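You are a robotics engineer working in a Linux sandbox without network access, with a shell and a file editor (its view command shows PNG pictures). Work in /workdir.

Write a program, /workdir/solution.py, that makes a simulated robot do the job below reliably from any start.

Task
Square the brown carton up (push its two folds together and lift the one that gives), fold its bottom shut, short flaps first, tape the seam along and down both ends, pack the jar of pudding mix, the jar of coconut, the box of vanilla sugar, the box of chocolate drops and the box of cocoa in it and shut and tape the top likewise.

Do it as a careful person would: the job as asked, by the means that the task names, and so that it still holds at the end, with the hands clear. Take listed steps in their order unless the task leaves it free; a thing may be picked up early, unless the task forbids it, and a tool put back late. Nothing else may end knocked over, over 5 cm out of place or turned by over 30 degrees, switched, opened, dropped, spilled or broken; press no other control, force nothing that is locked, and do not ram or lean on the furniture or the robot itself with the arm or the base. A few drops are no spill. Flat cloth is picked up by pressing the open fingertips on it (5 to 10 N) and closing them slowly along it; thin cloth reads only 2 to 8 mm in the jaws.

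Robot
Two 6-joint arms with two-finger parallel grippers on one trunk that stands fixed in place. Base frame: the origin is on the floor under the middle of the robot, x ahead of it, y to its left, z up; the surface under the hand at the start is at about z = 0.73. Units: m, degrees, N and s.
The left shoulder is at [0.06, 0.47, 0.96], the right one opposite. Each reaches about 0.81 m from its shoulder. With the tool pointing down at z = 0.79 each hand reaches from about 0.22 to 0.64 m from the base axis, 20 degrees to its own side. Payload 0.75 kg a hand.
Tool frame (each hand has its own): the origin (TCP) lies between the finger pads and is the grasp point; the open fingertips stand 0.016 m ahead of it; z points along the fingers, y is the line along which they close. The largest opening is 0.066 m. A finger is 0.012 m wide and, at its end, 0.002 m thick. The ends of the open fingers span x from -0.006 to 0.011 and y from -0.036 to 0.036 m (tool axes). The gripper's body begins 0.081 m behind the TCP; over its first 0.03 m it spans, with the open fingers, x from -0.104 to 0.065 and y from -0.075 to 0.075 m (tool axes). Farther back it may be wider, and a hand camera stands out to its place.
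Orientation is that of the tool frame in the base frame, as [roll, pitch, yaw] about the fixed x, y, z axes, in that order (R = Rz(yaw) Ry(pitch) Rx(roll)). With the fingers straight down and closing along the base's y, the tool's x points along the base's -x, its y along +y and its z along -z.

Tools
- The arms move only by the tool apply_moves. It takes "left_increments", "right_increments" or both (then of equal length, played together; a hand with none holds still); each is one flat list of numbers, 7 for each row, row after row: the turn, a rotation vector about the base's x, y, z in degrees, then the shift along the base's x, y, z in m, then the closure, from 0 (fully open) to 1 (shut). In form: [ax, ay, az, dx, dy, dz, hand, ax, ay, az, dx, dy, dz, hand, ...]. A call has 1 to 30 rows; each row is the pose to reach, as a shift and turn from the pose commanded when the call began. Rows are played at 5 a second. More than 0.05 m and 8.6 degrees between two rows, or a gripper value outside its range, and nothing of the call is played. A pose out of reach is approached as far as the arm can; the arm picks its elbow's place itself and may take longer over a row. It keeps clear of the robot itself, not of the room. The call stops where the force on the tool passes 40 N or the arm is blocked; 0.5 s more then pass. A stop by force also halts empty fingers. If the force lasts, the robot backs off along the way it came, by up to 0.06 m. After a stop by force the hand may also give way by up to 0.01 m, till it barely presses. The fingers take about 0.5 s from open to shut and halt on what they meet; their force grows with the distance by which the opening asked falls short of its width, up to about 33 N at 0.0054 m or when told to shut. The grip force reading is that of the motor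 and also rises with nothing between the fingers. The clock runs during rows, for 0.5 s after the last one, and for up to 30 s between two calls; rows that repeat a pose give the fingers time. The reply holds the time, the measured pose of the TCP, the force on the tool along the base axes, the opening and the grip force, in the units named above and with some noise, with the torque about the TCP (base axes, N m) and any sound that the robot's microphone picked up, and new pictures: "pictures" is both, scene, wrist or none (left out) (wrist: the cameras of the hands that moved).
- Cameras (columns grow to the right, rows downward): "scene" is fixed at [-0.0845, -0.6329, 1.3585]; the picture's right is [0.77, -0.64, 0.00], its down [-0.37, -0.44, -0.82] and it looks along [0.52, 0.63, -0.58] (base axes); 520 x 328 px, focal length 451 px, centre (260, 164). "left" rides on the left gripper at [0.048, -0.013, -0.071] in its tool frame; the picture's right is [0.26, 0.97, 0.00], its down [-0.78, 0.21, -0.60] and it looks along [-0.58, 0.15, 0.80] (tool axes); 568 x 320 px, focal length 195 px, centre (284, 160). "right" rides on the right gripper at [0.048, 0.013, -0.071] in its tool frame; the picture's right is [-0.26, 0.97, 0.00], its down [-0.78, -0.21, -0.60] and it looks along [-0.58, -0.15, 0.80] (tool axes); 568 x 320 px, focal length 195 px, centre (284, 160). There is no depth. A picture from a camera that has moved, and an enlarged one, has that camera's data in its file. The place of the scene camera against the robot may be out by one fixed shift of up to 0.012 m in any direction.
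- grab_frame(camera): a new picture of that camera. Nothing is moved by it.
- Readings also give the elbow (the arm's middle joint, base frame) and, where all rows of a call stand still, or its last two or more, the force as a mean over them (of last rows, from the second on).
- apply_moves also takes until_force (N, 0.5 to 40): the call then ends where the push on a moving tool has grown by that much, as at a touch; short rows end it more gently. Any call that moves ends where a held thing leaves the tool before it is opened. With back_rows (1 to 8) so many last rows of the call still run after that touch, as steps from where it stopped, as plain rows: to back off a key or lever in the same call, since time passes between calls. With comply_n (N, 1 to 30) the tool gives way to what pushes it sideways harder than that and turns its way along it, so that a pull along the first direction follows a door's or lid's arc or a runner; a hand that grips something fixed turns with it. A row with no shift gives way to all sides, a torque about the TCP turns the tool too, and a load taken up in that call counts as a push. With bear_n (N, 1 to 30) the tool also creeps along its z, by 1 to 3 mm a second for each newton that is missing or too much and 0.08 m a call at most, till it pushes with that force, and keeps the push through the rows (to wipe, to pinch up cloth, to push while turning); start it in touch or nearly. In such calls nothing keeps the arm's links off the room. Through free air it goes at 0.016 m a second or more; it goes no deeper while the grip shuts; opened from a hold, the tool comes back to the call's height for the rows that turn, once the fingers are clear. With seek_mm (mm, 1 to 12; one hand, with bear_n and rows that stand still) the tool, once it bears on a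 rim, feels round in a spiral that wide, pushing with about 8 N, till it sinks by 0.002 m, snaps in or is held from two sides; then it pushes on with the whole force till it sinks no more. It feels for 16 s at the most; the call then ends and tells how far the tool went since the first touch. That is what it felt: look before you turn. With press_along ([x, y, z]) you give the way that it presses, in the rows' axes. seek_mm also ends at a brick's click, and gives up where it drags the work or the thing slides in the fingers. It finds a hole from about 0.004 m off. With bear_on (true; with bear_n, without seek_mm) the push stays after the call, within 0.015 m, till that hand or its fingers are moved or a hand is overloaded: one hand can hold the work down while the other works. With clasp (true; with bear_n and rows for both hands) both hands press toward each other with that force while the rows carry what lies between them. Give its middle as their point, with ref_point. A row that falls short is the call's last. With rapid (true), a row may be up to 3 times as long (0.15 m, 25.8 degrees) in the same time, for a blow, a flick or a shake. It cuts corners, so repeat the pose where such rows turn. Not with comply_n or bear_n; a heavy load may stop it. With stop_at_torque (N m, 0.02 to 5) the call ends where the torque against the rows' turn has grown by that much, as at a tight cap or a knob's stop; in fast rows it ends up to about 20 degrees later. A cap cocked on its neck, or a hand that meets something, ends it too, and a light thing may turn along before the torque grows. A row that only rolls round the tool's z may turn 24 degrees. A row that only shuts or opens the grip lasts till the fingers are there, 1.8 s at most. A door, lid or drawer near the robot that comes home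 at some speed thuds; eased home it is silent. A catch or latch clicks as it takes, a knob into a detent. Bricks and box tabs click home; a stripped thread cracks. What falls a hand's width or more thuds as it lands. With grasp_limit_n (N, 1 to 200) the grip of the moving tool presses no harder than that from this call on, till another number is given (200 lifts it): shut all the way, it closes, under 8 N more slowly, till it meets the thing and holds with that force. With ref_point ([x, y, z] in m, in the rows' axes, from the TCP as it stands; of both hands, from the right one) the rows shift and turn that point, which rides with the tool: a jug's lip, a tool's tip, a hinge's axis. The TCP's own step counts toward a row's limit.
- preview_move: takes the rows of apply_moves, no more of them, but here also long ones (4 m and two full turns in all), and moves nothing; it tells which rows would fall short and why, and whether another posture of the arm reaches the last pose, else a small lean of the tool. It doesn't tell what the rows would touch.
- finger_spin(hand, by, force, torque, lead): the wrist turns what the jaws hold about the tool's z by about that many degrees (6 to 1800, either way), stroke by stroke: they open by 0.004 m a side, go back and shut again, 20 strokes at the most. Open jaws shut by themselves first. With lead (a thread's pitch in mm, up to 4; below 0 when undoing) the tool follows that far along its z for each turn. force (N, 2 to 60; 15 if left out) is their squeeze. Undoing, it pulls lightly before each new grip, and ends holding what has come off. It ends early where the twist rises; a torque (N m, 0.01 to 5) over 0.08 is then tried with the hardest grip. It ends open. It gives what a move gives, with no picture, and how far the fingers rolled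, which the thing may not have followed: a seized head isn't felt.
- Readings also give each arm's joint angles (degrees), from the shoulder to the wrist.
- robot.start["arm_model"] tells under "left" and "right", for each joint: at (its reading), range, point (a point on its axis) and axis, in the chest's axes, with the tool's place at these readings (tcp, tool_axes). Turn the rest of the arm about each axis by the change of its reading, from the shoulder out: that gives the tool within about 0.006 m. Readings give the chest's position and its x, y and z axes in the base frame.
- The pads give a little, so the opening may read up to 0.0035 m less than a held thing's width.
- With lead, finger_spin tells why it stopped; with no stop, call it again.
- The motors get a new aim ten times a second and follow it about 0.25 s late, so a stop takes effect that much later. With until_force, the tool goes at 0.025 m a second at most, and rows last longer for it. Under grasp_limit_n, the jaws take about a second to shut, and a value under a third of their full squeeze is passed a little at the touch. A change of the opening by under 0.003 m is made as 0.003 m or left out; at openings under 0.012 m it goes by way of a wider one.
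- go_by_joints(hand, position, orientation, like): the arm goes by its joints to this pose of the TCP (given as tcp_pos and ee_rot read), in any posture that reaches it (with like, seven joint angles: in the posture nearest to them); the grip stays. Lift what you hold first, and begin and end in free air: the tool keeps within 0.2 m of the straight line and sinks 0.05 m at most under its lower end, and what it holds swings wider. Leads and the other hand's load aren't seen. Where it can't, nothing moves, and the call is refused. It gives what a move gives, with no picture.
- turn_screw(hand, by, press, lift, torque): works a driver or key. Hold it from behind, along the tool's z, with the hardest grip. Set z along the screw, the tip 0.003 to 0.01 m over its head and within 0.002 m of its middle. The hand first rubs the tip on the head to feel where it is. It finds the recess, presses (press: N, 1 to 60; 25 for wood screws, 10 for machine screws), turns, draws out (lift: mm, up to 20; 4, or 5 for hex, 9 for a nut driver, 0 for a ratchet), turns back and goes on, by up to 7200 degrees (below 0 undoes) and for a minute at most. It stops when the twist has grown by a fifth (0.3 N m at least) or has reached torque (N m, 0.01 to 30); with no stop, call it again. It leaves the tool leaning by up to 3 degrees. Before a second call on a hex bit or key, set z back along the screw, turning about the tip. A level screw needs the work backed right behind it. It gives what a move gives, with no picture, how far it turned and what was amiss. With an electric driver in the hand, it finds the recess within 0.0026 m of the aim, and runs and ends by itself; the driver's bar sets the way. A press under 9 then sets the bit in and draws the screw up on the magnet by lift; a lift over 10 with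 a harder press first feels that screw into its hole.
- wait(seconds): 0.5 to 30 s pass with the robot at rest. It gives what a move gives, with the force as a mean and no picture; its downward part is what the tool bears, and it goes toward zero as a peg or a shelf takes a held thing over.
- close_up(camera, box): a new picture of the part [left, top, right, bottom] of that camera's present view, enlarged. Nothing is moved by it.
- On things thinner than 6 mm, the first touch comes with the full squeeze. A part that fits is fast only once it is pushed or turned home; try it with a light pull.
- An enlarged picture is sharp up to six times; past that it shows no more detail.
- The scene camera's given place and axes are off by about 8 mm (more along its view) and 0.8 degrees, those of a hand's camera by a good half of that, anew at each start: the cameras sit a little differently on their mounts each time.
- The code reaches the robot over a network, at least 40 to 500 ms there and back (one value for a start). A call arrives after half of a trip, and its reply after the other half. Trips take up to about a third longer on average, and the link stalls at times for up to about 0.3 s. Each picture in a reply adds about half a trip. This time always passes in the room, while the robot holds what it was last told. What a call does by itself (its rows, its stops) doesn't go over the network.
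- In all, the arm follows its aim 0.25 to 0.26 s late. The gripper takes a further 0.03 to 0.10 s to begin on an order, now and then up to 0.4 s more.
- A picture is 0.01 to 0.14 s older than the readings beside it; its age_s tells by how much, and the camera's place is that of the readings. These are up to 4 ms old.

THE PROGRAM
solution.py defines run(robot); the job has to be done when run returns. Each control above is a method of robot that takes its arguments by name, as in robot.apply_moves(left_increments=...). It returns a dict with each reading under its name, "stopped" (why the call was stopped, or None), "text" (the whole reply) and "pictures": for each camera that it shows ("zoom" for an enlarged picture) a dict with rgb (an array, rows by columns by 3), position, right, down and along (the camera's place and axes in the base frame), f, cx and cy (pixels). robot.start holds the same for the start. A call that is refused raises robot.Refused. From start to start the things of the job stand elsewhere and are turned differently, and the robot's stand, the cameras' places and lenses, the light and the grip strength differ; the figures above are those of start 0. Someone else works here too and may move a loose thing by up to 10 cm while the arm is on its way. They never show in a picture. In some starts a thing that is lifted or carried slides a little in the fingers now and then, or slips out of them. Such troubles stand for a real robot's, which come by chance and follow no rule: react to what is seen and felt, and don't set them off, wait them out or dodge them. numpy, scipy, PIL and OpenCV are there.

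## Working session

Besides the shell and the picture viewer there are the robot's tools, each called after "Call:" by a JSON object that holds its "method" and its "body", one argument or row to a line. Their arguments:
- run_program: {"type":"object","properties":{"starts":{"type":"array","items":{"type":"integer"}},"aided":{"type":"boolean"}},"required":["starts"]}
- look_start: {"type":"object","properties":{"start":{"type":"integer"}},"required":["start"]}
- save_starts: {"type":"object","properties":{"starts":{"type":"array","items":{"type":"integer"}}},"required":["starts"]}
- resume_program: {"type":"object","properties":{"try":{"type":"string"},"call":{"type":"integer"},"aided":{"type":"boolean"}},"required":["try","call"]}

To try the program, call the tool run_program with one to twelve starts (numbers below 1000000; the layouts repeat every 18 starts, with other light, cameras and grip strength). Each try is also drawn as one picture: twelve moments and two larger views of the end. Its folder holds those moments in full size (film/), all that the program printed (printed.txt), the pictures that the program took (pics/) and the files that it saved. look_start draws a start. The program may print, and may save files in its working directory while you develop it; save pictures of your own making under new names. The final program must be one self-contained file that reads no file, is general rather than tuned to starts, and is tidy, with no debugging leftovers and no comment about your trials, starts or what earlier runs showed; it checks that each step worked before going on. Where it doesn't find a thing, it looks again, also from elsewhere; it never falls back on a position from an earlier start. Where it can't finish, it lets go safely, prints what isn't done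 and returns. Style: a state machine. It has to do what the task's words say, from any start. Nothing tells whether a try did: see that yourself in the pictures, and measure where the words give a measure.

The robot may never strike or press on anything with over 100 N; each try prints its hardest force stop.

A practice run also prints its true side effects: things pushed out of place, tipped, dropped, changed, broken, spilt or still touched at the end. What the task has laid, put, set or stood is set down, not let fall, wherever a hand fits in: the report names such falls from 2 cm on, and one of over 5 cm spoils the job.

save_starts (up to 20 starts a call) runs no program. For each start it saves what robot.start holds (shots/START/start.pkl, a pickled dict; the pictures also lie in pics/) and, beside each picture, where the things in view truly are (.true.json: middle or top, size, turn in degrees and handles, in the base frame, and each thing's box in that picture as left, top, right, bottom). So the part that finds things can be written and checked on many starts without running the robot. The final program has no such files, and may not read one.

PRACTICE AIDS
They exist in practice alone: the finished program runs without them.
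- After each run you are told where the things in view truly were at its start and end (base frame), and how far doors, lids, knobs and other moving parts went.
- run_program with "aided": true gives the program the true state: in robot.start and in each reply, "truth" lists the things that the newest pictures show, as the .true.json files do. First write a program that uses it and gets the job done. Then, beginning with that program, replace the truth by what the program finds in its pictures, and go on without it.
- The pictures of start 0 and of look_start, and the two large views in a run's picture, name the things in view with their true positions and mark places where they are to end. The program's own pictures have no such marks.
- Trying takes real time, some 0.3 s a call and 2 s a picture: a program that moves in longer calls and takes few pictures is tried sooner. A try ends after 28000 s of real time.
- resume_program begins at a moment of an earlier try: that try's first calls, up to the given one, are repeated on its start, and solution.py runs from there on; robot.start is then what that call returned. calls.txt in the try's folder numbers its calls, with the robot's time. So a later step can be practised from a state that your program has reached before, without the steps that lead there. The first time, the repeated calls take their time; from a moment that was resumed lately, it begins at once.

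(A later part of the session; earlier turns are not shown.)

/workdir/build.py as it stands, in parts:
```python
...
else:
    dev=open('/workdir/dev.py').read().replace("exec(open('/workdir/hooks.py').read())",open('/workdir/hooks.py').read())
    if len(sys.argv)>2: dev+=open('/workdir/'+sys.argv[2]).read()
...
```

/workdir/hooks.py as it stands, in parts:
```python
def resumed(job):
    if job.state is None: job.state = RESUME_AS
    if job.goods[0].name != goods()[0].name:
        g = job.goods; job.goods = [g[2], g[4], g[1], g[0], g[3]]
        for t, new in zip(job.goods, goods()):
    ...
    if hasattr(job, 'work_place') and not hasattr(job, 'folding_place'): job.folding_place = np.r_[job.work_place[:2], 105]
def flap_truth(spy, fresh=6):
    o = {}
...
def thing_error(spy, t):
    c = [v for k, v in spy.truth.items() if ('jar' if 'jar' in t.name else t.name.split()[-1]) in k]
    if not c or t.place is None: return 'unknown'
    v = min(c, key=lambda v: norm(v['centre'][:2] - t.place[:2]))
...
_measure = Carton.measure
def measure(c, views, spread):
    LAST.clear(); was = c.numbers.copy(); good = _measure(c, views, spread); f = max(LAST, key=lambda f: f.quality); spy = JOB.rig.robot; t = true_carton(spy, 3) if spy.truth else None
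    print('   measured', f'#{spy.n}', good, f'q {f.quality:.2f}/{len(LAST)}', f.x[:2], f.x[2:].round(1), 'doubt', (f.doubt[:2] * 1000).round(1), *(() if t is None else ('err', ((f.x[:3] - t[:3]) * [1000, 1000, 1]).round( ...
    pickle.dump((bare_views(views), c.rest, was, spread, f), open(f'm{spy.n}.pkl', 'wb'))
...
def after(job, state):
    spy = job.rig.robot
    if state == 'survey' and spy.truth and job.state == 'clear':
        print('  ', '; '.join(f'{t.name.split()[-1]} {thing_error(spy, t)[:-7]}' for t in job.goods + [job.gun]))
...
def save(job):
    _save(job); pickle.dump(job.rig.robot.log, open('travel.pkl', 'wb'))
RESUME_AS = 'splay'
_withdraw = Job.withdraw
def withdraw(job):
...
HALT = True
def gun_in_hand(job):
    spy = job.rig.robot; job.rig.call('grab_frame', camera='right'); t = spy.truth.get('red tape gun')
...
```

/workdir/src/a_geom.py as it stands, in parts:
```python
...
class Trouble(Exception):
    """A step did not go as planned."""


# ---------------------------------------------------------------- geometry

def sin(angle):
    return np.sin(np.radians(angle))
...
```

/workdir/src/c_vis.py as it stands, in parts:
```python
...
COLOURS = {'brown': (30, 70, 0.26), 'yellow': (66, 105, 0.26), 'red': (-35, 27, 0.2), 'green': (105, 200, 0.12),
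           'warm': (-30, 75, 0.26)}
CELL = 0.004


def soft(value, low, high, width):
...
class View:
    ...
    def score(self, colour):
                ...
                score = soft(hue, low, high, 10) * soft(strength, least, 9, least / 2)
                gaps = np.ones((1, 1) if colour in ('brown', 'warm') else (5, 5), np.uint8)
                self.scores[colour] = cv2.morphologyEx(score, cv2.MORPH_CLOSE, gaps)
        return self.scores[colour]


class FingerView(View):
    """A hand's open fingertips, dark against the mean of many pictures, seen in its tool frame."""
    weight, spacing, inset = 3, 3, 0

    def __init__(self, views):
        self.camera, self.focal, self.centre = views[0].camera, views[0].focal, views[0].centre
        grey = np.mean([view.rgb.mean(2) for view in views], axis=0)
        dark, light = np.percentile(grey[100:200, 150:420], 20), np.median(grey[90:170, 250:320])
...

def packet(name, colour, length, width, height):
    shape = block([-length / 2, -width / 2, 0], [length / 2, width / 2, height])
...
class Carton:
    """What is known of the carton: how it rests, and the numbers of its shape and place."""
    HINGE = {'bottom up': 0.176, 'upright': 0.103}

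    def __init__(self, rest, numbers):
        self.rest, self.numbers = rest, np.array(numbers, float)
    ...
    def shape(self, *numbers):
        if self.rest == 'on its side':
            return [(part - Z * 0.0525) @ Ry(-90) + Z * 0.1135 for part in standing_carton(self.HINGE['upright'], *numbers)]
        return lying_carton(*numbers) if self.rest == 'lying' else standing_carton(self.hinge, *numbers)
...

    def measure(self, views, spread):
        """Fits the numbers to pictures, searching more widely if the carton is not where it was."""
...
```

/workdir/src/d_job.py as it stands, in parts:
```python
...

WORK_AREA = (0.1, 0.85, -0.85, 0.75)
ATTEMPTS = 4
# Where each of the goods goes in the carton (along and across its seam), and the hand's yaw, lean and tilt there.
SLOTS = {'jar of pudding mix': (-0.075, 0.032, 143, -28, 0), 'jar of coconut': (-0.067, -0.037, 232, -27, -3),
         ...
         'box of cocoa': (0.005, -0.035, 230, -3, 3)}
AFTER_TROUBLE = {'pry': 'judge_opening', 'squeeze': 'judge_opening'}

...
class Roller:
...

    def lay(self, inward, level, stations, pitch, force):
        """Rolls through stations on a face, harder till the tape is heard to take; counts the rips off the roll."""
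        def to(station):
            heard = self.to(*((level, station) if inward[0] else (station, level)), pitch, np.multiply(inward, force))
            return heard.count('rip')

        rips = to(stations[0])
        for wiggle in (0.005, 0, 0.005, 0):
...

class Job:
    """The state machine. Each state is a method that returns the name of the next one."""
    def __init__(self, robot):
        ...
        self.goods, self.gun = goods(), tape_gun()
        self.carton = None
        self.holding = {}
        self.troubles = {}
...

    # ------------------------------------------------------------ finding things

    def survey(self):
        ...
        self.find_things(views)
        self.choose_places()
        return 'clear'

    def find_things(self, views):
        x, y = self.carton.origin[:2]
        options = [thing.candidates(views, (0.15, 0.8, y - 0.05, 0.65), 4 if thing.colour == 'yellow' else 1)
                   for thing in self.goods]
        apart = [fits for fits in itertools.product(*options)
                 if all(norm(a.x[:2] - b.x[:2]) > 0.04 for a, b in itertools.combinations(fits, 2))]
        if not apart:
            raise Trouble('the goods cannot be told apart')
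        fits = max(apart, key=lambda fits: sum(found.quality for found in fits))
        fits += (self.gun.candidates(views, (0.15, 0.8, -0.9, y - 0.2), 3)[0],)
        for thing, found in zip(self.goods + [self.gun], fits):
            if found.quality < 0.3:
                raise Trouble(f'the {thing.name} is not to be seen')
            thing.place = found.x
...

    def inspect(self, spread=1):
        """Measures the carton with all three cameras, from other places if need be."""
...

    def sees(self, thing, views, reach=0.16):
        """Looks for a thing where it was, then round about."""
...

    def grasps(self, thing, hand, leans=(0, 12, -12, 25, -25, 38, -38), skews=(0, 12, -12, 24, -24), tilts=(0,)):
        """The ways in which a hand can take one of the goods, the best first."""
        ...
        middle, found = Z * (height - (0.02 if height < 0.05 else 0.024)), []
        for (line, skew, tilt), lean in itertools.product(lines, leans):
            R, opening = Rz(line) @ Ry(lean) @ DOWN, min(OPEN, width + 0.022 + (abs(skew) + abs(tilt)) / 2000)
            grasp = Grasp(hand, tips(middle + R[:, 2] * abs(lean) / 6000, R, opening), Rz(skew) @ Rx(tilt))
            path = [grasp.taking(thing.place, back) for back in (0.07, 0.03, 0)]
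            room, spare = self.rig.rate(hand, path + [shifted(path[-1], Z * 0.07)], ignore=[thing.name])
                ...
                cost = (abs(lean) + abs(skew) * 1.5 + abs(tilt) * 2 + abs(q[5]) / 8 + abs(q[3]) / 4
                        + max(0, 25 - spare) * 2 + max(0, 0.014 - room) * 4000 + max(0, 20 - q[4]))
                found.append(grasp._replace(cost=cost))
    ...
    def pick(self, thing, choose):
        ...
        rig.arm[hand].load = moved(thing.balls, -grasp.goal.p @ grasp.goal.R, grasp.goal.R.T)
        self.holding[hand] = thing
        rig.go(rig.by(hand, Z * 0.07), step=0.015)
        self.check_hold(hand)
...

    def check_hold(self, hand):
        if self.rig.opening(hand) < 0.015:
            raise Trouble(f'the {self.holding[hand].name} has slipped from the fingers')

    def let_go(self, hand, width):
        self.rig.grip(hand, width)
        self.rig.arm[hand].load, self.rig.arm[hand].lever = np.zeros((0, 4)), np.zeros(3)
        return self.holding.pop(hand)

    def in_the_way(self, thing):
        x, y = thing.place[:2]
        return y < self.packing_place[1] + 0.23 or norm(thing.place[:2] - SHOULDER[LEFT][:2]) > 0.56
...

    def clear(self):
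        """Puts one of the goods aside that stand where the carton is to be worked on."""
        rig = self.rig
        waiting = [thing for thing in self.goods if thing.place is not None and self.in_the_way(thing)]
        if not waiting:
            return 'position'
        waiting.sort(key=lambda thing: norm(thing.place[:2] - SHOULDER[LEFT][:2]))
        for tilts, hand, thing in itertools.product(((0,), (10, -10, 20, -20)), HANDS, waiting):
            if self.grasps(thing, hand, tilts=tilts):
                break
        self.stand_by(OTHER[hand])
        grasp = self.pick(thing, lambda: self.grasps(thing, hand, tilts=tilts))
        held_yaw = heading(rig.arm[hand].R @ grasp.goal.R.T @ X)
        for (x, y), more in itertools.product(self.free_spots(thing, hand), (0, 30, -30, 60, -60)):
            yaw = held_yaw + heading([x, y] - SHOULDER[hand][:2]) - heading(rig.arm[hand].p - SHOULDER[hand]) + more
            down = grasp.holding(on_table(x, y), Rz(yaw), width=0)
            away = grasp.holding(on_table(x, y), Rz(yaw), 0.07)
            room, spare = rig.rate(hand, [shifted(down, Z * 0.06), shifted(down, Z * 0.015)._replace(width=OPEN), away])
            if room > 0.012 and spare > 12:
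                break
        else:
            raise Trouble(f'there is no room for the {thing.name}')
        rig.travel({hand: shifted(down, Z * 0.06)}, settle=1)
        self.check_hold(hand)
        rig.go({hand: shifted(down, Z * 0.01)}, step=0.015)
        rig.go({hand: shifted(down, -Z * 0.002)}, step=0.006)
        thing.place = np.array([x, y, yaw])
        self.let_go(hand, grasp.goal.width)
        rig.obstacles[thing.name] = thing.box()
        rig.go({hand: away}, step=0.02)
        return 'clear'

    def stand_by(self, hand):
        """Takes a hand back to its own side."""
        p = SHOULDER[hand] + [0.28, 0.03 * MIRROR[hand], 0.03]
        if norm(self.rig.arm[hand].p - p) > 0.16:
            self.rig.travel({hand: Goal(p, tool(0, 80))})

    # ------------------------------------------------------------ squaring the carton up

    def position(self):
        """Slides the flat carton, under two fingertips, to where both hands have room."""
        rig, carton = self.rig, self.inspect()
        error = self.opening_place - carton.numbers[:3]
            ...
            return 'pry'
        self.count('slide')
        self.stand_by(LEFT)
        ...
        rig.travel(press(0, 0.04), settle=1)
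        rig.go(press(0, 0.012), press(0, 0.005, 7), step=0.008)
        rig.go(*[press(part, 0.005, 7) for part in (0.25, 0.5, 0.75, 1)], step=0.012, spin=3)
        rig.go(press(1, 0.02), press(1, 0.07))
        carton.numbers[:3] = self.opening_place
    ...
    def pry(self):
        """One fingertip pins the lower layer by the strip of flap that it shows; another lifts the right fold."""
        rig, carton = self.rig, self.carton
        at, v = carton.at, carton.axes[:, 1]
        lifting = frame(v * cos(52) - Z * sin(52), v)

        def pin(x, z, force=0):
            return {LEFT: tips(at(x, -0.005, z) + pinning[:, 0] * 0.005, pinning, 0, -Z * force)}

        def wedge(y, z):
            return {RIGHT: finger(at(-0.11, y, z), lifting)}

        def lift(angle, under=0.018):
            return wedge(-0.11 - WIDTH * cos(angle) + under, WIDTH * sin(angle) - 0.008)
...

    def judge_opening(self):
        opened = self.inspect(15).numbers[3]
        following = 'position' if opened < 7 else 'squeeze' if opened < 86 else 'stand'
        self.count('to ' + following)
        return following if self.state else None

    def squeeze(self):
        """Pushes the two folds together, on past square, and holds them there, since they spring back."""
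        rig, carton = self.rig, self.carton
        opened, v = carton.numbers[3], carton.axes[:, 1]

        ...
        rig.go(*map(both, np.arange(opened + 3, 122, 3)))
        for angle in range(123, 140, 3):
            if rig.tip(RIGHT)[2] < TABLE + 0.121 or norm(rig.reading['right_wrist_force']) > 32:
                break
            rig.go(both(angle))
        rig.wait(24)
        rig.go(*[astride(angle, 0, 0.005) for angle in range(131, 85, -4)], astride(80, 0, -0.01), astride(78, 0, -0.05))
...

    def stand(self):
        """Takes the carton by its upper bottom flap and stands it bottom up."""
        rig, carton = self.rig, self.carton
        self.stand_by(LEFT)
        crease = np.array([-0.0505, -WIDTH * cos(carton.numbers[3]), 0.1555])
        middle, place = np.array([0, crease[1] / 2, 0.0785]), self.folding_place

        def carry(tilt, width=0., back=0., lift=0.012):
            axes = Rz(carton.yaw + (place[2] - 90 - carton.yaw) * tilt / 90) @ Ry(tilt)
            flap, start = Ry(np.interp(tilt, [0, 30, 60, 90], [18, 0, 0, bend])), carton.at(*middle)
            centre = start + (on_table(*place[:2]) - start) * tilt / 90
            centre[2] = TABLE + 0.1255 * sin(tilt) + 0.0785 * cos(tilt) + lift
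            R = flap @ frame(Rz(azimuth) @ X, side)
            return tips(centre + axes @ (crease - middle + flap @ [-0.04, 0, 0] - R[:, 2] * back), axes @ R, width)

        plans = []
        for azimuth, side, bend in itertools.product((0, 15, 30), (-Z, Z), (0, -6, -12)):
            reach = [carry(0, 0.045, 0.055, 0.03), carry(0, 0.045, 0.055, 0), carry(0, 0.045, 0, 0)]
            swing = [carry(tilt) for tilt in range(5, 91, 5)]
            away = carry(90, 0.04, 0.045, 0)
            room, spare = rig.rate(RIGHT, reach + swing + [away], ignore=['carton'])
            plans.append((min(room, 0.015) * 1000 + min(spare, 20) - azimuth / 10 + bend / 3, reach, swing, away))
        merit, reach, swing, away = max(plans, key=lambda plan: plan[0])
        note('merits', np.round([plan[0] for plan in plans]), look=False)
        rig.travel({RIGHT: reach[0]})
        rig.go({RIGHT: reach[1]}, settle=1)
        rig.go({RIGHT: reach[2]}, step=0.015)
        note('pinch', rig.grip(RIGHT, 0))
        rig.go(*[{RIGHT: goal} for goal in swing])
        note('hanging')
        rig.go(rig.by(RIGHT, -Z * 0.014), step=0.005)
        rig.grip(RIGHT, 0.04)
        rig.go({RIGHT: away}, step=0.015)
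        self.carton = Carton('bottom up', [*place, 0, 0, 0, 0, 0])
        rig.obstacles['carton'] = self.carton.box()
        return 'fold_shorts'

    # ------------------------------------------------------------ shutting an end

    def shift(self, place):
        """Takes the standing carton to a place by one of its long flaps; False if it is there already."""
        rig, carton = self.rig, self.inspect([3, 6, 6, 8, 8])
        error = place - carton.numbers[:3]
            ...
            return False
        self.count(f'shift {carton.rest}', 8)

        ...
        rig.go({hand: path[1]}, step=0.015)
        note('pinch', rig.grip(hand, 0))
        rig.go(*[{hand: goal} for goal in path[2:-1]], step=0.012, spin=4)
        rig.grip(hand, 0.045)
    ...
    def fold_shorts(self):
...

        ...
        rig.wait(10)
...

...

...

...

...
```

View /workdir/m.png

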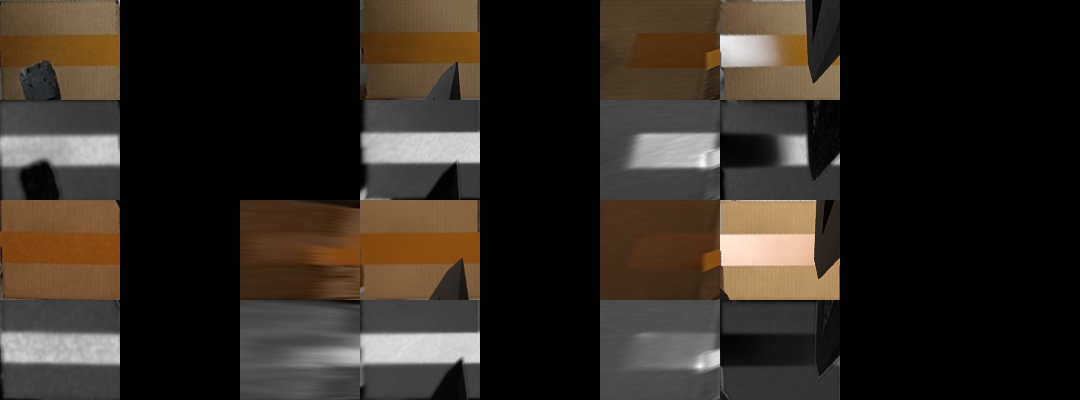

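```bash
cd /workdir; cat > t44.py <<'E'
import glob,pickle,numpy as np
from solution import *
tiles=[]
for run in sorted(glob.glob('runs/078*/survey.pkl')+glob.glob('runs/06[6-9]*/survey.pkl')):
    try: views,c,err,truth,log=pickle.load(open(run,'rb'))
    except Exception as e: continue
    o=[];t=[]
    for name in ('jar of pudding mix','jar of coconut'):
        if name not in truth: continue
        P=np.array(truth[name]['centre']); s=[]; best=(9,np.zeros((60,60,3),np.uint8))
        for v in views:
            toward=heading(v.pose[0]-P)
            pts=np.array([on_table(*P[:2])+Rz(toward+a)@[0.024,0,z] for a in range(-40,41,20) for z in (0.014,0.022,0.03)])
            uv,d=v.project(pts); ok=(d>0.05)&((uv>1)&(uv<np.array(v.rgb.shape[1::-1])-2)).all(1)&(sample(v.blind,uv)==0)
            level=norm((v.pose[0]-P)[:2])/norm(v.pose[0]-P)
            hue,st,br=v.colours
            if level>0.4 and ok.all():
                lid=v.project(on_table(*P[:2])+Z*0.066)[0]
                s.append((np.median(sample(st,uv)),np.median(sample(hue,uv)),np.median(sample(br,uv))/max(1,sample(br,lid[None])[0])))
                k=d.mean()/v.focal
                if k<best[0]: r=int(0.05/k); best=(k,cv2.resize(cv2.getRectSubPix(v.rgb,(2*r,2*r),tuple(map(float,uv.mean(0)))),(60,60)))
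        o.append((len(s),np.median(s,axis=0).round(2)) if s else None); t.append(best[1])
    print(run[5:-11],o)
    if len(t)==2: tiles.append(np.vstack(t))
cv2.imwrite('m.png',np.hstack(tiles)[...,::-1])
E
python t44.py
```

```text
067_start7 [(1, array([ 0.1 , 41.89,  0.52], dtype=float32)), (3, array([ 0.05, 86.45,  1.4 ], dtype=float32))]
068_start7 [(2, array([ 0.11, 45.57,  0.56], dtype=float32)), (3, array([ 0.03, 89.48,  1.38], dtype=float32))]
069_start7 [(1, array([ 0.17, 60.19,  1.01], dtype=float32)), (4, array([ 0.28, 61.23,  0.62], dtype=float32))]
078_start0 [(1, array([ 0.09, 61.61,  2.31], dtype=float32)), (2, array([ 0.06, 80.08,  1.27], dtype=float32))]
078_start1 [(4, array([ 0.12, 61.19,  0.8 ], dtype=float32)), (2, array([  0.11, 118.07,   1.52], dtype=float32))]
078_start10 [(2, array([ 0.09, 74.99,  1.28], dtype=float32)), (4, array([  0.04, 131.84,   0.88], dtype=float32))]
078_start11 [(4, array([ 0.16, 61.5 ,  1.91], dtype=float32)), (7, array([ 0.12, 69.78,  1.  ], dtype=float32))]
078_start12 [(3, array([ 0.19, 60.97,  0.94], dtype=float32)), None]
078_start14 [(2, array([ 0.38, 40.86,  0.92], dtype=float32)), (2, array([ 0.06, 89.59,  1.62], dtype=float32))]
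078_start16 [(2, array([ 0.28, 42.1 ,  1.2 ], dtype=float32)), (5, array([ 0.07, 79.99,  0.95], dtype=float32))]
078_start2 [(4, array([ 0.13, 66.17,  2.03], dtype=float32)), (2, array([ 0.04, 93.86,  0.98], dtype=float32))]
078_start4 [(2, array([ 0.31, 37.25,  0.78], dtype=float32)), (3, array([ 0.1 , 60.73,  0.98], dtype=float32))]
078_start5 [(3, array([ 0.36, 40.53,  0.81], dtype=float32)), (3, array([ 0.36, 74.88,  1.05], dtype=float32))]
078_start6 [(3, array([ 0.13, 64.22,  1.13], dtype=float32)), (1, array([ 0.16, 82.69,  1.44], dtype=float32))]
078_start8 [(3, array([ 0.15, 57.57,  0.65], dtype=float32)), (5, array([ 0.08, 66.74,  0.99], dtype=float32))]
```

View /workdir/m.png

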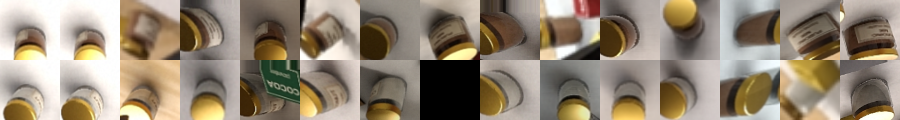

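```bash
cd /workdir; cp -r src src_078; python - <<'E'
import re
p='src/c_vis.py'; s=open(p).read()
s=s.replace("""           'warm': (-30, 75, 0.26)}""","""           'warm': (-30, 75, 0.26), 'pudding': (25, 50, 0.22), 'tape': (45, 85, 0.75)}""")
s=s.replace("gaps = np.ones((1, 1) if colour in ('brown', 'warm') else (5, 5), np.uint8)","gaps = np.ones((5, 5) if colour in ('yellow', 'red', 'green') else (1, 1), np.uint8)")
s=s.replace('''        return self.scores[colour]


class FingerView''','''        return self.scores[colour]

    def shows(self, colour, points):
        """The score of a colour at points; not a number where they are out of sight."""
        pixels, depth = self.project(points)
        inside = ((pixels > 1) & (pixels < np.subtract(self.blind.shape[::-1], 2))).all(-1) & (depth > 0.03)
        return np.where(inside & (sample(self.blind, pixels) == 0), sample(self.score(colour), pixels), np.nan)


class FingerView''')
s=s.replace('''def packet(name''','''def brownness(jar, views):
    """How much of a jar's side the views show in the brown of pudding mix."""
    total, count, foot = 0., 1., on_table(*jar.place[:2])
    for view in views:
        toward = view.pose[0] - foot
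        side = np.array([foot + Rz(heading(toward) + angle) @ [0.024, 0, z]
                         for angle in range(-60, 61, 10) for z in np.arange(0.006, 0.046, 0.003)])
        scores, weight = view.shows('pudding', side), max(0, norm(unit(toward)[:2]) - 0.4) / (toward @ toward)
        total, count = total + weight * np.nansum(scores), count + weight * np.isfinite(scores).sum()
    return total / count


def packet(name''')
a=s.index("    def measure(self, views, spread):")
s=s[:a]+'''    def measure(self, views):
        """Fits the numbers to pictures, searching more widely if need be, and tells how well they fit."""
        spread = np.r_[0.015, 0.015, 5, self.SPREAD[self.rest]]
        found = fit_shape(views, self.shape, self.numbers, spread, 'brown', [20, 12, 7, 4, 3])
        if found.quality < 0.68:
            level = min(self.box().half[2], 0.08)
            places = Chart(views, 'brown', level, around(self.numbers, 0.36)).matches(
                [self.corners()], self.yaw + np.arange(-60, 61, 6), 3)
            for *place, _ in places:
                again = fit_shape(views, self.shape, np.r_[place, self.numbers[3:]], spread * 2, 'brown',
                                  [30, 20, 12, 7, 4, 3])
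                found = again if again.quality > found.quality + 0.04 else found
        if max(found.doubt[:2]) > 0.003:
            return 0.
        if found.quality > GOOD_FIT:
            self.numbers = found.x
        return found.quality

    def taped_share(self, views):
        """The share of the seam on which the views show tape to both sides."""
        seam = np.array([[self.at(x, y, self.hinge + CARD) for y in (-0.008, 0.008)] for x in np.linspace(-0.095, 0.095, 20)])
        scores = np.fmax.reduce([view.shows('tape', seam) for view in views]).min(1)
        return (scores > 0.5).sum() / max(1, np.isfinite(scores).sum())
'''
s=s.replace("""    HINGE = {'bottom up': 0.176, 'upright': 0.103}
""","""    HINGE = {'bottom up': 0.176, 'upright': 0.103}
    SPREAD = {'lying': [10], 'bottom up': [3, 6, 6, 8, 8], 'on its side': [3, 1, 1, 1, 1], 'upright': [3, 6, 6, 8, 8]}
""")
s=s.replace("@ Ry(-90) + Z * 0.1135","@ Ry(90) + Z * 0.1135")
s=s.replace("CELL = 0.004\n","CELL = 0.004\nGOOD_FIT = 0.55\n")
open(p,'w').write(s)

p='src/a_geom.py'; s=open(p).read()
s=s.replace('''    """A step did not go as planned."""
''','''    """A step did not go as planned."""


class Defeat(Exception):
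    """A step has failed too often."""
''')
open(p,'w').write(s)

p='src/d_job.py'; s=open(p).read()
def between(a,b,new):
    global s
    i=s.index(a); j=s.index(b,i); s=s[:i]+new+s[j:]
def rep(a,b):
    global s
    assert s.count(a)==1,(s.count(a),a); s=s.replace(a,b)
rep("AFTER_TROUBLE = {'pry': 'judge_opening', 'squeeze': 'judge_opening'}",
"""# Where the job goes on after trouble, if not in the same state.
AFTER_TROUBLE = {'tell_jars': 'clear', 'pry': 'judge_opening', 'squeeze': 'judge_opening', 'stand': 'judge_rest',
                 'tip_over': 'judge_rest', 'hold_shut': 'stow_gun', 'tape': 'stow_gun'}
STEPS = ('squaring the carton up', 'shutting the bottom', 'taping the bottom', *('packing the ' + name for name in SLOTS),
         'shutting the top', 'taping the top')""")
rep("ATTEMPTS = 4","ATTEMPTS = 5")
between("    def lay(self, inward","class Job:",'''    def lay(self, inward, level, stations, pitch, force):
        """Rolls through stations on a face, and counts how often tape is heard to rip off the roll."""
        places = [(level, station) if inward[0] else (station, level) for station in stations]
        return sum(self.to(*place, pitch, np.multiply(inward, force)).count('rip') for place in places)


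''')
between("        self.carton = None\n","    # ------------------------------------------------------------ finding things",'''        self.carton = self.unturned = self.gun_home = None
        self.holding, self.tries, self.done = {}, {}, set()
        self.state = self.resume = 'survey'

    def run(self):
        while self.state:
            self.step()

    def step(self):
        try:
            try:
                self.state = getattr(self, self.state)()
            except Trouble as trouble:
                print(f'{self.state}: {trouble}')
                self.count(self.state)
                if self.state != 'recover':
                    self.state, self.resume = 'recover', AFTER_TROUBLE.get(self.state, self.state)
        except Defeat as defeat:
            print(f'giving up: {defeat}')
            self.state = 'finish'

    def count(self, name, most=ATTEMPTS):
        """Limits how often something is tried again at one stage of the job."""
        stage = name, len(self.done), sum(thing.parked for thing in self.goods)
        self.tries[stage] = self.tries.get(stage, 0) + 1
        if self.tries[stage] > most:
            raise Defeat(f'{name} has failed {most} times')

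    def end(self):
        """The end of the carton that is being shut."""
        return 'bottom' if self.carton.rest == 'bottom up' else 'top'

    def recover(self):
        """Gets both hands clear after trouble, and sets down any of the goods that they hold."""
        rig = self.rig
        for hand in (RIGHT, LEFT):
            if hand in self.holding and rig.opening(hand) < EMPTY:
                thing = self.let_go(hand, OPEN)
                thing.place, thing.parked = np.r_[rig.pose(hand)[0][:2], thing.place[2]], False
            self.back_off(hand)
        for hand in HANDS:
            rig.anchor(hand)
        for hand, (thing, _) in list(self.holding.items()):
            if thing is not self.gun:
                self.put_aside(hand)
        return self.resume

    def back_off(self, hand):
        """Draws a hand out of whatever it is in."""
        rig, arm = self.rig, self.rig.arm[hand]
        if norm(rig.pose(hand)[0] - arm.p) > 0.03:
            arm.adopt(rig.reading)
        if hand not in self.holding and 0.0015 < rig.opening(hand) < 0.01:
            rig.grip(hand, 0.04)
        for stage in range(5):
            if rig.room(hand, arm.q) > (0.015 if stage else 0.05):
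                break
            along = hand not in self.holding and -arm.R[2, 2] < 0.82 and stage == 0
            ways = [-arm.R[:, 2]] * along + [Z, unit(Z + unit(SHOULDER[hand] - arm.p)), -arm.R[:, 2]]
            goals = [Goal(arm.p + way * 0.05, arm.R) for way in ways]
            for goal in [goal for goal in goals if margin(joints_for(hand, *goal[:2], arm.q)) > 0][:1]:
                rig.go({hand: goal}, step=0.012)

    def finish(self):
        """Lets go safely, takes the hands clear and tells what is not done."""
        for action in (self.recover, self.stow_gun) * bool(self.holding or len(self.done) < len(STEPS)) + (self.retire,):
            try:
                action()
            except (Trouble, Defeat) as trouble:
                print(f'finishing: {trouble}')
        undone = [step for step in STEPS if step not in self.done]
        print('Not done: ' + ', '.join(undone) if undone else 'The carton is packed, shut and taped.')

    def retire(self):
        for hand in HANDS:
            self.stand_by(hand)

''')
rep("""        self.choose_places()
        return 'clear'
""","""        self.choose_places()
        return 'tell_jars'

    def tell_jars(self):
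        \"\"\"The jars are alike but for what is in them: the browner one holds the pudding mix.\"\"\"
        rig, jars, views = self.rig, self.goods[:2], []
        for jar, swing in itertools.product(jars, (-30, 30)):
            other = rig.arm[RIGHT].balls(rig.arm[RIGHT].q)
            rig.travel({LEFT: self.viewpoint(LEFT, on_table(*jar.place[:2]), 0.2, other, swing, (42, 52, 32))})
            views += self.sight.look(LEFT)
        note('jars', [brownness(jar, views) * 100 for jar in jars], look=False)
        if brownness(jars[0], views) < brownness(jars[1], views):
            jars[0].place, jars[1].place = jars[1].place, jars[0].place
            rig.obstacles.update({jar.name: jar.box() for jar in jars})
        return 'clear'
""")
between("    def inspect(self, spread=1):","    def sees(self",'''    def inspect(self):
        """Measures the carton with all three cameras, from other places if need be."""
        rig, self.views = self.rig, []
        for distance, swing in ((0.3, 0), (0.38, 25), (0.34, -25)):
            box, goals, other = self.carton.box(), {}, None
            for hand in HANDS:
                goals[hand] = self.viewpoint(hand, box.centre, distance + box.half[2] / 2, other, swing)
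                other = rig.arm[hand].balls(joints_for(hand, *goals[hand][:2]), OPEN)
            rig.travel(goals)
            self.views += self.sight.look('scene', *HANDS)
            quality = self.carton.measure(self.views)
            if quality < 0.7 and self.unturned and (other := self.unturned.measure(self.views)) > max(quality, GOOD_FIT):
                self.carton, quality = self.unturned, other
            if quality > GOOD_FIT:
                rig.obstacles['carton'], self.unturned = self.carton.box(), None
                return self.carton
        raise Trouble('the carton cannot be made out')

''')
between("    def grasps(self, thing, hand","        for (line, skew, tilt), lean",'''    def grasps(self, thing, hand, leans=(0, 12, -12, 25, -25, 38, -38), awkward=False):
        """The ways in which a hand can take one of the goods, the best first."""
        length, width, height = thing.size
        lines, tilts = (0, 180), (0,)
        if awkward:
            lines, tilts, leans = lines + (90, 270) * (length < 0.055), (0, 10, -10, 20, -20), leans + (50, -50, 60, -60)
        lines = itertools.product(lines, (0, 12, -12, 24, -24), tilts) if thing.turns else [(a, 0, 0) for a in range(0, 360, 20)]
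        middle, found = Z * (height - (0.02 if height < 0.05 else 0.024)), []
''')
rep("Rz(skew) @ Rx(tilt))\n            path","Rz(line + skew) @ Rx(tilt) @ Rz(-line))\n            path")
rep("max(0, 0.014 - room) * 4000 + max(0, 20 - q[4]))","max(0, 0.014 - room) * 4000 + max(0, 20 - q[4]) + line % 180 * thing.turns / 6)")
rep("        self.holding[hand] = thing\n","        self.holding[hand] = thing, grasp\n")
between("    def check_hold(self","    def in_the_way",'''    def check_hold(self, hand):
        if self.rig.opening(hand) < EMPTY:
            raise Trouble(f'the {self.holding[hand][0].name} has slipped from the fingers')

    def let_go(self, hand, width):
        self.rig.arm[hand].load, self.rig.arm[hand].lever = np.zeros((0, 4)), np.zeros(3)
        thing, _ = self.holding.pop(hand)
        self.rig.grip(hand, width)
        return thing

''')
rep("WORK_AREA = (0.1, 0.85, -0.85, 0.75)\n","WORK_AREA = (0.1, 0.85, -0.85, 0.75)\nEMPTY = 0.015  # an opening under which the fingers have lost what they held\n")
between("    def clear(self):","        held_yaw = ",'''    def clear(self):
        """Puts one of the goods aside that stand where the carton is to be worked on."""
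        waiting = [thing for thing in self.goods if self.in_the_way(thing)]
        if not waiting:
            return 'position'
        self.move_aside(sorted(waiting, key=lambda thing: norm(thing.place[:2] - SHOULDER[LEFT][:2])))
        return 'clear'

    def move_aside(self, things):
        """Moves the first of the things that can be grasped; if none can, the first one is drawn nearer."""
        for awkward, hand, thing in itertools.product((False, True), HANDS, things):
            if self.grasps(thing, hand, awkward=awkward):
                self.stand_by(OTHER[hand])
                self.pick(thing, lambda: self.grasps(thing, hand) or self.grasps(thing, hand, awkward=True))
                return self.put_aside(hand)
        self.draw_nearer(things[0])

    def draw_nearer(self, thing):
        """Slides a thing over the table, under two fingertips."""
        rig, plans = self.rig, []
        self.count('drawing nearer')
        self.search(thing, LEFT)
        top = on_table(*thing.place[:2]) + Z * thing.size[2]
        for hand, dip, aside, roll in itertools.product(HANDS, (65, 55, 45, 35), range(-60, 61, 20), (0, 180)):
            R = tool(heading(top - SHOULDER[hand]), dip, roll)
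            way = Rz(heading(SHOULDER[hand] - top) + aside) @ X
            path = [tips(top + way * (far - 0.006) + Z * z, R, 0.02, -Z * force) for far, z, force in
                    ((0, 0.05, 0), (0, 0.015, 0), (0, 0, 4), (0.04, 0, 4), (0.08, 0, 4), (0.08, 0.05, 0))]
            room, spare = rig.rate(hand, path, ignore=[thing.name])
            track = np.vstack([moved(thing.balls, top * [1, 1, 0] + Z * TABLE + way * far, Rz(thing.place[2])) for far in (0.04, 0.08)])
            room = min(room, box_gap(track, [box for name, box in rig.obstacles.items() if name != thing.name]))
            plans.append((min(room, 0.015) * 2000 + min(spare, 15) + dip / 10 - abs(aside) / 10 + 5 * (hand == LEFT), hand, way, path))
        _, hand, way, path = max(plans, key=lambda plan: plan[0])
        self.stand_by(OTHER[hand])
        rig.travel({hand: path[0]}, settle=1)
        rig.go(*[{hand: goal} for goal in path[1:]], step=0.008)
        thing.place = thing.place + way * 0.08
        self.search(thing, hand)

    def put_aside(self, hand):
        """Sets what a hand holds down on a free spot."""
        rig, (thing, grasp) = self.rig, self.holding[hand]
''')
rep("""        thing.place = np.array([x, y, yaw])
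        self.let_go(hand, grasp.goal.width)
        rig.obstacles[thing.name] = thing.box()
        rig.go({hand: away}, step=0.02)
        return 'clear'
""","""        thing.place, thing.parked = np.array([x, y, yaw]), True
        rig.obstacles[thing.name] = thing.box()
        self.let_go(hand, grasp.goal.width)
        rig.go({hand: away}, step=0.02)
""")
rep("""        rig.go(press(0, 0.012), press(0, 0.005, 7), step=0.008)
        rig.go(*[press(part, 0.005, 7) for part in (0.25, 0.5, 0.75, 1)], step=0.012, spin=3)
""","""        rig.go(press(0, 0.015), press(0, 0.001), step=0.007)
        top = rig.tip(RIGHT)[2] - TABLE
        rig.go(*[press(part, top, 5) for part in (0, 0.25, 0.5, 0.75, 1)], step=0.012, spin=3)
        note('slid', top, look=False)
""")
rep("self.count('slide')","self.count('sliding the carton')")
between("    def judge_opening(self):","    def squeeze(self):",'''    def judge_opening(self):
        """Goes on when the carton is square, or, after three squeezes, so nearly that its flaps will square it."""
        opened = self.inspect().numbers[3]
        if opened > (85 if self.tries.get(('squeezing', 0), 0) < 3 else 78):
            self.done.add('squaring the carton up')
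            return 'stand'
        self.count('prying' if opened < 7 else 'squeezing')
        return 'position' if opened < 7 else 'squeeze'

''')
rep("""        for angle in range(123, 140, 3):
            if rig.tip(RIGHT)[2] < TABLE + 0.121 or norm(rig.reading['right_wrist_force']) > 32:
                break
            rig.go(both(angle))
""","""        for angle in range(123, 136, 2):
            rig.go(both(angle))
            note('bend', angle, rig.tip(RIGHT)[2] - TABLE)
            if norm(rig.reading['right_wrist_force']) > 29 or rig.pose(RIGHT)[0][2] > rig.arm[RIGHT].p[2] + 0.0115:
                break
""")
between("    def stand(self):","    # ------------------------------------------------------------ shutting an end",'''    def stand(self):
        """Takes the lying carton by the upper flap of its open end, and stands it with that end up."""
        rig, carton = self.rig, self.carton
        if carton.rest == 'lying':
            stood, across, foot = Carton('bottom up', [*self.folding_place, 0, 0, 0, 0, 0]), 90, 0.1255
            crease = np.array([-0.0505, -WIDTH * cos(carton.numbers[3]), WIDTH + 1.5 * CARD])
        else:
            stood, across, foot = Carton('upright', [*self.packing_place, 0, 0, 0, 0, 0]), 180, 0.0525
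            crease = np.array([-0.047, 0, LENGTH + 1.5 * CARD])
        middle = (crease + Z * CARD / 2) * [0, 0.5, 0.5]

        def carry(tilt, width=0., back=0., lift=None):
            axes = Rz(carton.yaw + wrap(stood.yaw - across - carton.yaw) * tilt / 90) @ Ry(tilt)
            flap, start = Ry(np.interp(tilt, [0, 30], [bend, 0])), carton.at(*middle)
            centre = start + (stood.origin - start) * tilt / 90
            lift = np.interp(tilt, [0, 45, 75, 90], [0.012, 0.04, 0.04, 0.02]) if lift is None else lift
            centre[2] = TABLE + foot * sin(tilt) + middle[2] * cos(tilt) + lift
            R = flap @ frame(Rz(azimuth) @ X, side)
            return tips(centre + axes @ (crease - middle + flap @ [-0.04, 0, 0] - R[:, 2] * back), axes @ R, width)

        plans = []
        for hand, azimuth, side, bend in itertools.product(HANDS, range(-30, 31, 15), (-Z, Z), (8, 18)):
            path = ([carry(0, 0.045, 0.055, 0.03), carry(0, 0.045, 0.055, 0), carry(0, 0.045, 0, 0)]
                    + [carry(tilt) for tilt in range(5, 91, 5)] + [carry(90, lift=-0.001), carry(90, 0.04, 0.045, 0)])
            room, spare = rig.rate(hand, path, ignore=['carton'])
            plans.append((min(room, 0.015) * 1000 + min(spare, 25) - abs(azimuth) / 10 - bend / 10, hand, path, azimuth, side[2], bend))
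        note('best', *np.array(max(plans, key=lambda plan: plan[0]), object)[[0, 1, 3, 4, 5]], look=False)
        _, hand, path = max(plans, key=lambda plan: plan[0])[:3]
        keys = [{hand: goal} for goal in path]
        self.stand_by(OTHER[hand])
        rig.travel(keys[0])
        rig.go(keys[1], settle=1)
        rig.go(keys[2], step=0.015)
        self.pinch(hand)
        self.turning_into(stood)
        rig.go(*keys[3:-2])
        note('hanging')
        rig.go(keys[-2], step=0.005)
        rig.grip(hand, 0.04)
        rig.go(keys[-1], step=0.015)
        return 'judge_rest'

    def pinch(self, hand):
        if not 0.0012 < self.rig.grip(hand, 0) < 0.01:
            raise Trouble(f'the {hand} hand has not got the flap')

    def turning_into(self, carton):
        self.carton, self.unturned = carton, self.carton
        self.rig.obstacles['carton'] = carton.box()

    def judge_rest(self):
        """Tells whether the carton has been turned or rests as before, and what comes next."""
        rest = self.inspect().rest
        self.count(f'turning the carton from {rest}')
        if rest == 'bottom up':
            return 'tip_over' if 'taping the bottom' in self.done else 'fold_shorts'
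        return {'lying': 'judge_opening', 'on its side': 'stand', 'upright': 'splay'}[rest]

''')
rep("self.inspect([3, 6, 6, 8, 8])","self.inspect()")
rep("self.count(f'shift {carton.rest}', 8)","self.count('shifting the carton', 8)")
rep("        note('pinch', rig.grip(hand, 0))\n","        self.pinch(hand)\n")
rep("""            return 'fold_longs'
        rig, carton = self.rig, self.carton
""","""            return 'fold_longs'
        rig, carton = self.rig, self.carton
        if min(carton.numbers[6:]) > 30:
            return 'fetch_gun'
        if min(carton.numbers[4:6]) < 52:
            self.count('folding the short flaps')
            return 'fold_shorts'
""")
rep("""        rig.go(between(92, 0.04), between(92, 0.04, 0.11))
""","""        carton.numbers[[4, 5, 7]] = 88, 88, 53
        rig.go(between(92, 0.04), between(92, 0.04, 0.11))
""")
rep("""        rig.wait(10)
""","""        carton.numbers[6] = 53
        rig.wait(10)
""")
rep("""        carton.numbers[4:] = 88, 88, 53, 53
""","")
between("    def fetch_gun(self):","    def hold_shut",'''    def fetch_gun(self):
        """Takes the tape gun, once the long flaps are seen to lie over the short ones."""
        if min(self.inspect().numbers[6:]) < 30:
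            self.count('folding the long flaps')
            return 'fold_longs'
        self.done.add('shutting the ' + self.end())
        self.pick(self.gun, lambda: self.gun_grasps(self.gun.place, 12))
        self.gun_home = self.gun.place if self.gun_home is None else self.gun_home
        return 'hold_shut'

''')
between("        roller.to(-end - 0.02, 0.02, 70)","        roller.to(-end - 0.006, 0, 70)",'''        self.check_hold(RIGHT)
        roller.to(-end - 0.02, 0.02, 70)
        for force in (13, 15, 17):
            roller.to(-end - 0.01, -0.05, 70)
            rig.go({LEFT: Goal(push=-t * 3 - Z * 16)})
            far = roller.lay((1, 0), -end, (-0.05, -0.034, -0.018, -0.004), 70, force)
            if roller.at()[0] > -end + 0.042:
                raise Trouble('the carton has slid away from the roller')
            rig.go({LEFT: Goal(push=-Z * 16)})
            if far > 1:
                break
''')
rep("        rips.append(roller.lay((0, -1), ROLLER_RADIUS - 0.002, np.arange(-0.105, -0.02, 0.02), 70, 7))\n","        top = roller.lay((0, -1), ROLLER_RADIUS - 0.002, np.arange(-0.105, -0.02, 0.02), 70, 8)\n")
rep("        rips.append(roller.lay((0, -1), ROLLER_RADIUS - 0.002, np.arange(-0.002, 0.11, 0.022), 65, 7))\n","        carton.numbers[4:] = 88\n        top += roller.lay((0, -1), ROLLER_RADIUS - 0.002, np.arange(-0.002, 0.11, 0.022), 65, 8)\n")
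between("        roller.to(end + 0.01, 0.02, 30)","        roller.to(end - 0.004, -0.06, 52",'''        for beyond in (0.008, 0.022):
            roller.to(end + beyond + 0.004, 0.02, 30)
            roller.to(end + beyond, -0.008, 30)
            if roller.at()[1 + 1] < 0:
                break
        else:
            raise Trouble('the roller does not go down the near wall')
        near = roller.lay((-1, 0), end - 0.004, (-0.008, -0.024, -0.04, -0.056), 30, 8)
'''.replace('[1 + 1]','[2]'))
between("        note('taped', rips)","        for skew in range(-18",'''        note('taped', [far, top, near])
        if min(far, near) < 2 or top < 6:
            raise Trouble('the tape has not taken everywhere')
        self.strips += 1
        return 'stow_gun'

    def stow_gun(self):
        rig, plans = self.rig, []
        if RIGHT not in self.holding:
            return 'judge_tape'
''')
rep("place = self.gun.place + [0, 0, skew]","place = self.gun_home + [0, 0, skew]")
rep("""        rig.travel({RIGHT: shifted(down, Z * 0.08)}, settle=1)
""","""        rig.travel({RIGHT: shifted(down, Z * 0.08)}, settle=1)
        self.check_hold(RIGHT)
""")
between("        self.let_go(RIGHT, 0.05)","    # ------------------------------------------------------------ turning the carton over",'''        self.gun.place = place
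        rig.obstacles[self.gun.name] = self.gun.box()
        self.let_go(RIGHT, 0.05)
        rig.go({RIGHT: away}, step=0.02)
        return 'judge_tape'

    def judge_tape(self):
        """Goes on if a whole strip has been laid, and is seen to hold the flaps down."""
        carton = self.inspect()
        laid, self.strips = self.strips, 0
        note('share', carton.taped_share(self.views) * 100, look=False)
        if not laid or carton.taped_share(self.views) < 0.7 or min(carton.numbers[6:]) < 80:
            self.count('taping', 3)
            return 'fetch_gun'
        self.done.add('taping the ' + self.end())
        return 'tip_over' if self.end() == 'bottom' else 'finish'

''')
rep("        self.holding, self.tries, self.done = {}, {}, set()\n","        self.holding, self.tries, self.done, self.views, self.strips = {}, {}, set(), [], 0\n")
between("        rig, carton = self.rig, self.inspect([3, 1, 1, 1, 1])","        paths = {}",'''        rig, carton = self.rig, self.carton
        start, end = carton.numbers[:3], np.array([max(0.41, self.packing_place[0]), -0.03, 175])

        def clasp(hand, part, gap=0., force=0, lift=0.012):
            x, y, yaw = start + (end - start) * part
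            tilt, axes, out = 90 * part, Rz(yaw) @ Ry(-90 * part), Y * MIRROR[hand]
            middle = on_table(x, y) + Z * (0.1135 * sin(tilt) + 0.1255 * cos(tilt) + lift + 0.012 * sin(2 * tilt))
            R = axes @ Ry(swing) @ frame(-out * cos(lean) - X * sin(lean), Z * side)
            return tips(middle + axes @ out * (WIDTH / 2 + CARD + gap), R, OPEN, -axes @ out * force)

''')
rep("""        note('clasped')
""","""        note('clasped')
        self.turning_into(Carton('on its side', [*(end - [0, 0, 180]), 0, 0, 0, 0, 0]))
""")
between("        self.carton = Carton('upright' if before","    # ------------------------------------------------------------ packing","        return 'judge_rest'\n\n")
rep("self.count('bend')","self.count('bending the flaps outward')")
rep("""        grasp = self.pick(thing, lambda: self.grasps(thing, LEFT, leans=[lean]))
""","""        if not self.grasps(thing, LEFT, (lean,)):
            self.count(f'getting at the {thing.name}')
            waiting = [other for other in self.goods if other.place is not None]
            self.move_aside(sorted(waiting, key=lambda other: norm(other.place[:2] - thing.place[:2])))
            return 'pack'
        grasp = self.pick(thing, lambda: self.grasps(thing, LEFT, (lean,)))
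""")
rep("if not carton.measure(self.sight.look('scene', *HANDS), [1, 3, 3, 5, 5]):","if carton.measure(self.sight.look('scene', *HANDS)) < 0.4:")
rep("""        note('lowered', rig.opening(LEFT))
""","""        note('lowered', rig.opening(LEFT))
        self.check_hold(LEFT)
""")
rep("""        self.let_go(LEFT, min(OPEN, thing.waist + 0.013))
        thing.place = None
""","""        thing.place = None
        self.done.add('packing the ' + thing.name)
        self.let_go(LEFT, min(OPEN, thing.waist + 0.013))
""")
# simpler book-keeping of tries
rep("stage = name, len(self.done), sum(thing.parked for thing in self.goods)","stage = name, len(self.done)")
rep("thing.place, thing.parked = np.r_[rig.pose(hand)[0][:2], thing.place[2]], False","thing.place = np.r_[rig.pose(hand)[0][:2], thing.place[2]]")
rep("thing.place, thing.parked = np.array([x, y, yaw]), True","thing.place = np.array([x, y, yaw])")
rep("                self.count(self.state)\n","                self.count(self.state, 2 * ATTEMPTS if self.state in ('clear', 'recover') else ATTEMPTS)\n")
open(p,'w').write(s)

p='hooks.py'; s=open(p).read()
between("def resumed(job):","def flap_truth",'''def resumed(job):
    if job.state is None: job.state = RESUME_AS
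    for t, fresh in zip(job.goods + [job.gun], goods() + [tape_gun()]): t.waist, t.balls, t.marks = fresh.waist, fresh.balls, fresh.marks
''')
rep("def measure(c, views, spread):","def measure(c, views):")
rep("good = _measure(c, views, spread); f = max(LAST, key=lambda f: f.quality);","good = _measure(c, views); f = max(LAST, key=lambda f: f.quality); spread = None;")
rep("f'#{spy.n}', good, f'q {f.quality:.2f}/{len(LAST)}', f.x[:2], f.x[2:].round(1), 'doubt', (f.doubt[:2] * 1000).round(1),","f'#{spy.n}', c.rest, f'q {good:.2f}/{len(LAST)}', c.numbers[:2], c.numbers[2:].round(),")
between("_withdraw = Job.withdraw","def gun_in_hand","")
rep("if state == 'survey' and spy.truth and job.state == 'clear':","if state == 'tell_jars' and spy.truth and job.state == 'clear':\n        print('   jars right:', [norm(np.array(spy.truth[t.name]['centre'][:2]) - t.place[:2]) < 0.02 for t in job.goods[:2]])")
rep("    _save(job); pickle.dump(job.rig.robot.log, open('travel.pkl', 'wb'))","    views, job.views = job.views, []; _save(job); job.views = views")
s=s.replace("'unknown'","'unknown  '")
open(p,'w').write(s)
E
cat > t18.py <<'E'
from off import *
views,c,err,truth,log=pickle.load(open(f'runs/{sys.argv[1] if len(sys.argv)>1 else "067_start7"}/survey.pkl','rb'))
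f=Fake(7); j=S.JOB=S.Job(S.Spy(f)); j.rig.robot.truth=truth; j.carton=S.Carton('lying',[*getattr(c,'numbers',c)[:3],2]); t=time.time()
S._find(j,views); j.choose_places(); j.state='tell_jars'
blind(); S.Carton.measure=lambda *a:0.9; S.Job.pinch=lambda j,h:j.rig.grip(h,0); S.Carton.taped_share=lambda *a:1
g=S.Rig.grip; S.Rig.grip=lambda r,h,w,**k:g(r,h,w)*0+(0.022 if j.state=='fetch_gun' else 0.047)
to=S.Roller.to; S.Roller.to=lambda *a:to(*a)+'rip'
S.GIVE*=0; S.SAG*=0; S.FRICTION*=0; S.MORE_FRICTION*=0
o=[]
while j.state: s=j.state; t=time.time(); j.step(); o.append(f"{s}:{min(round(S.margin(j.rig.arm[h].q)) for h in S.HANDS)}")
print(*o, round(f.r['clock']), round(time.process_time()))
E
sed -i "s/^        room, spare = rig.rate(hand, path, ignore=\[thing.name\])$/&/" src/d_job.py; python build.py None && python t18.py 078_start2 | grep -v "^     #\|^   [a-z]* #" 
```

```text
The carton is packed, shut and taped.
tell_jars:42 clear:48 clear:45 clear:37 clear:48 clear:48 position:32 position:27 pry:28 judge_opening:29 squeeze:28 judge_opening:50 stand:13 judge_rest:31 fold_shorts:38 fold_longs:40 fold_longs:42 fetch_gun:34 hold_shut:34 tape:34 stow_gun:28 judge_tape:38 tip_over:25 judge_rest:55 stand:35 judge_rest:56 splay:23 splay:56 pack:31 pack:27 pack:26 pack:32 pack:27 pack:27 fold_shorts:54 fold_shorts:35 fold_longs:35 fold_longs:39 fetch_gun:38 hold_shut:27 tape:29 stow_gun:28 judge_tape:41 finish:54 890 14
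```

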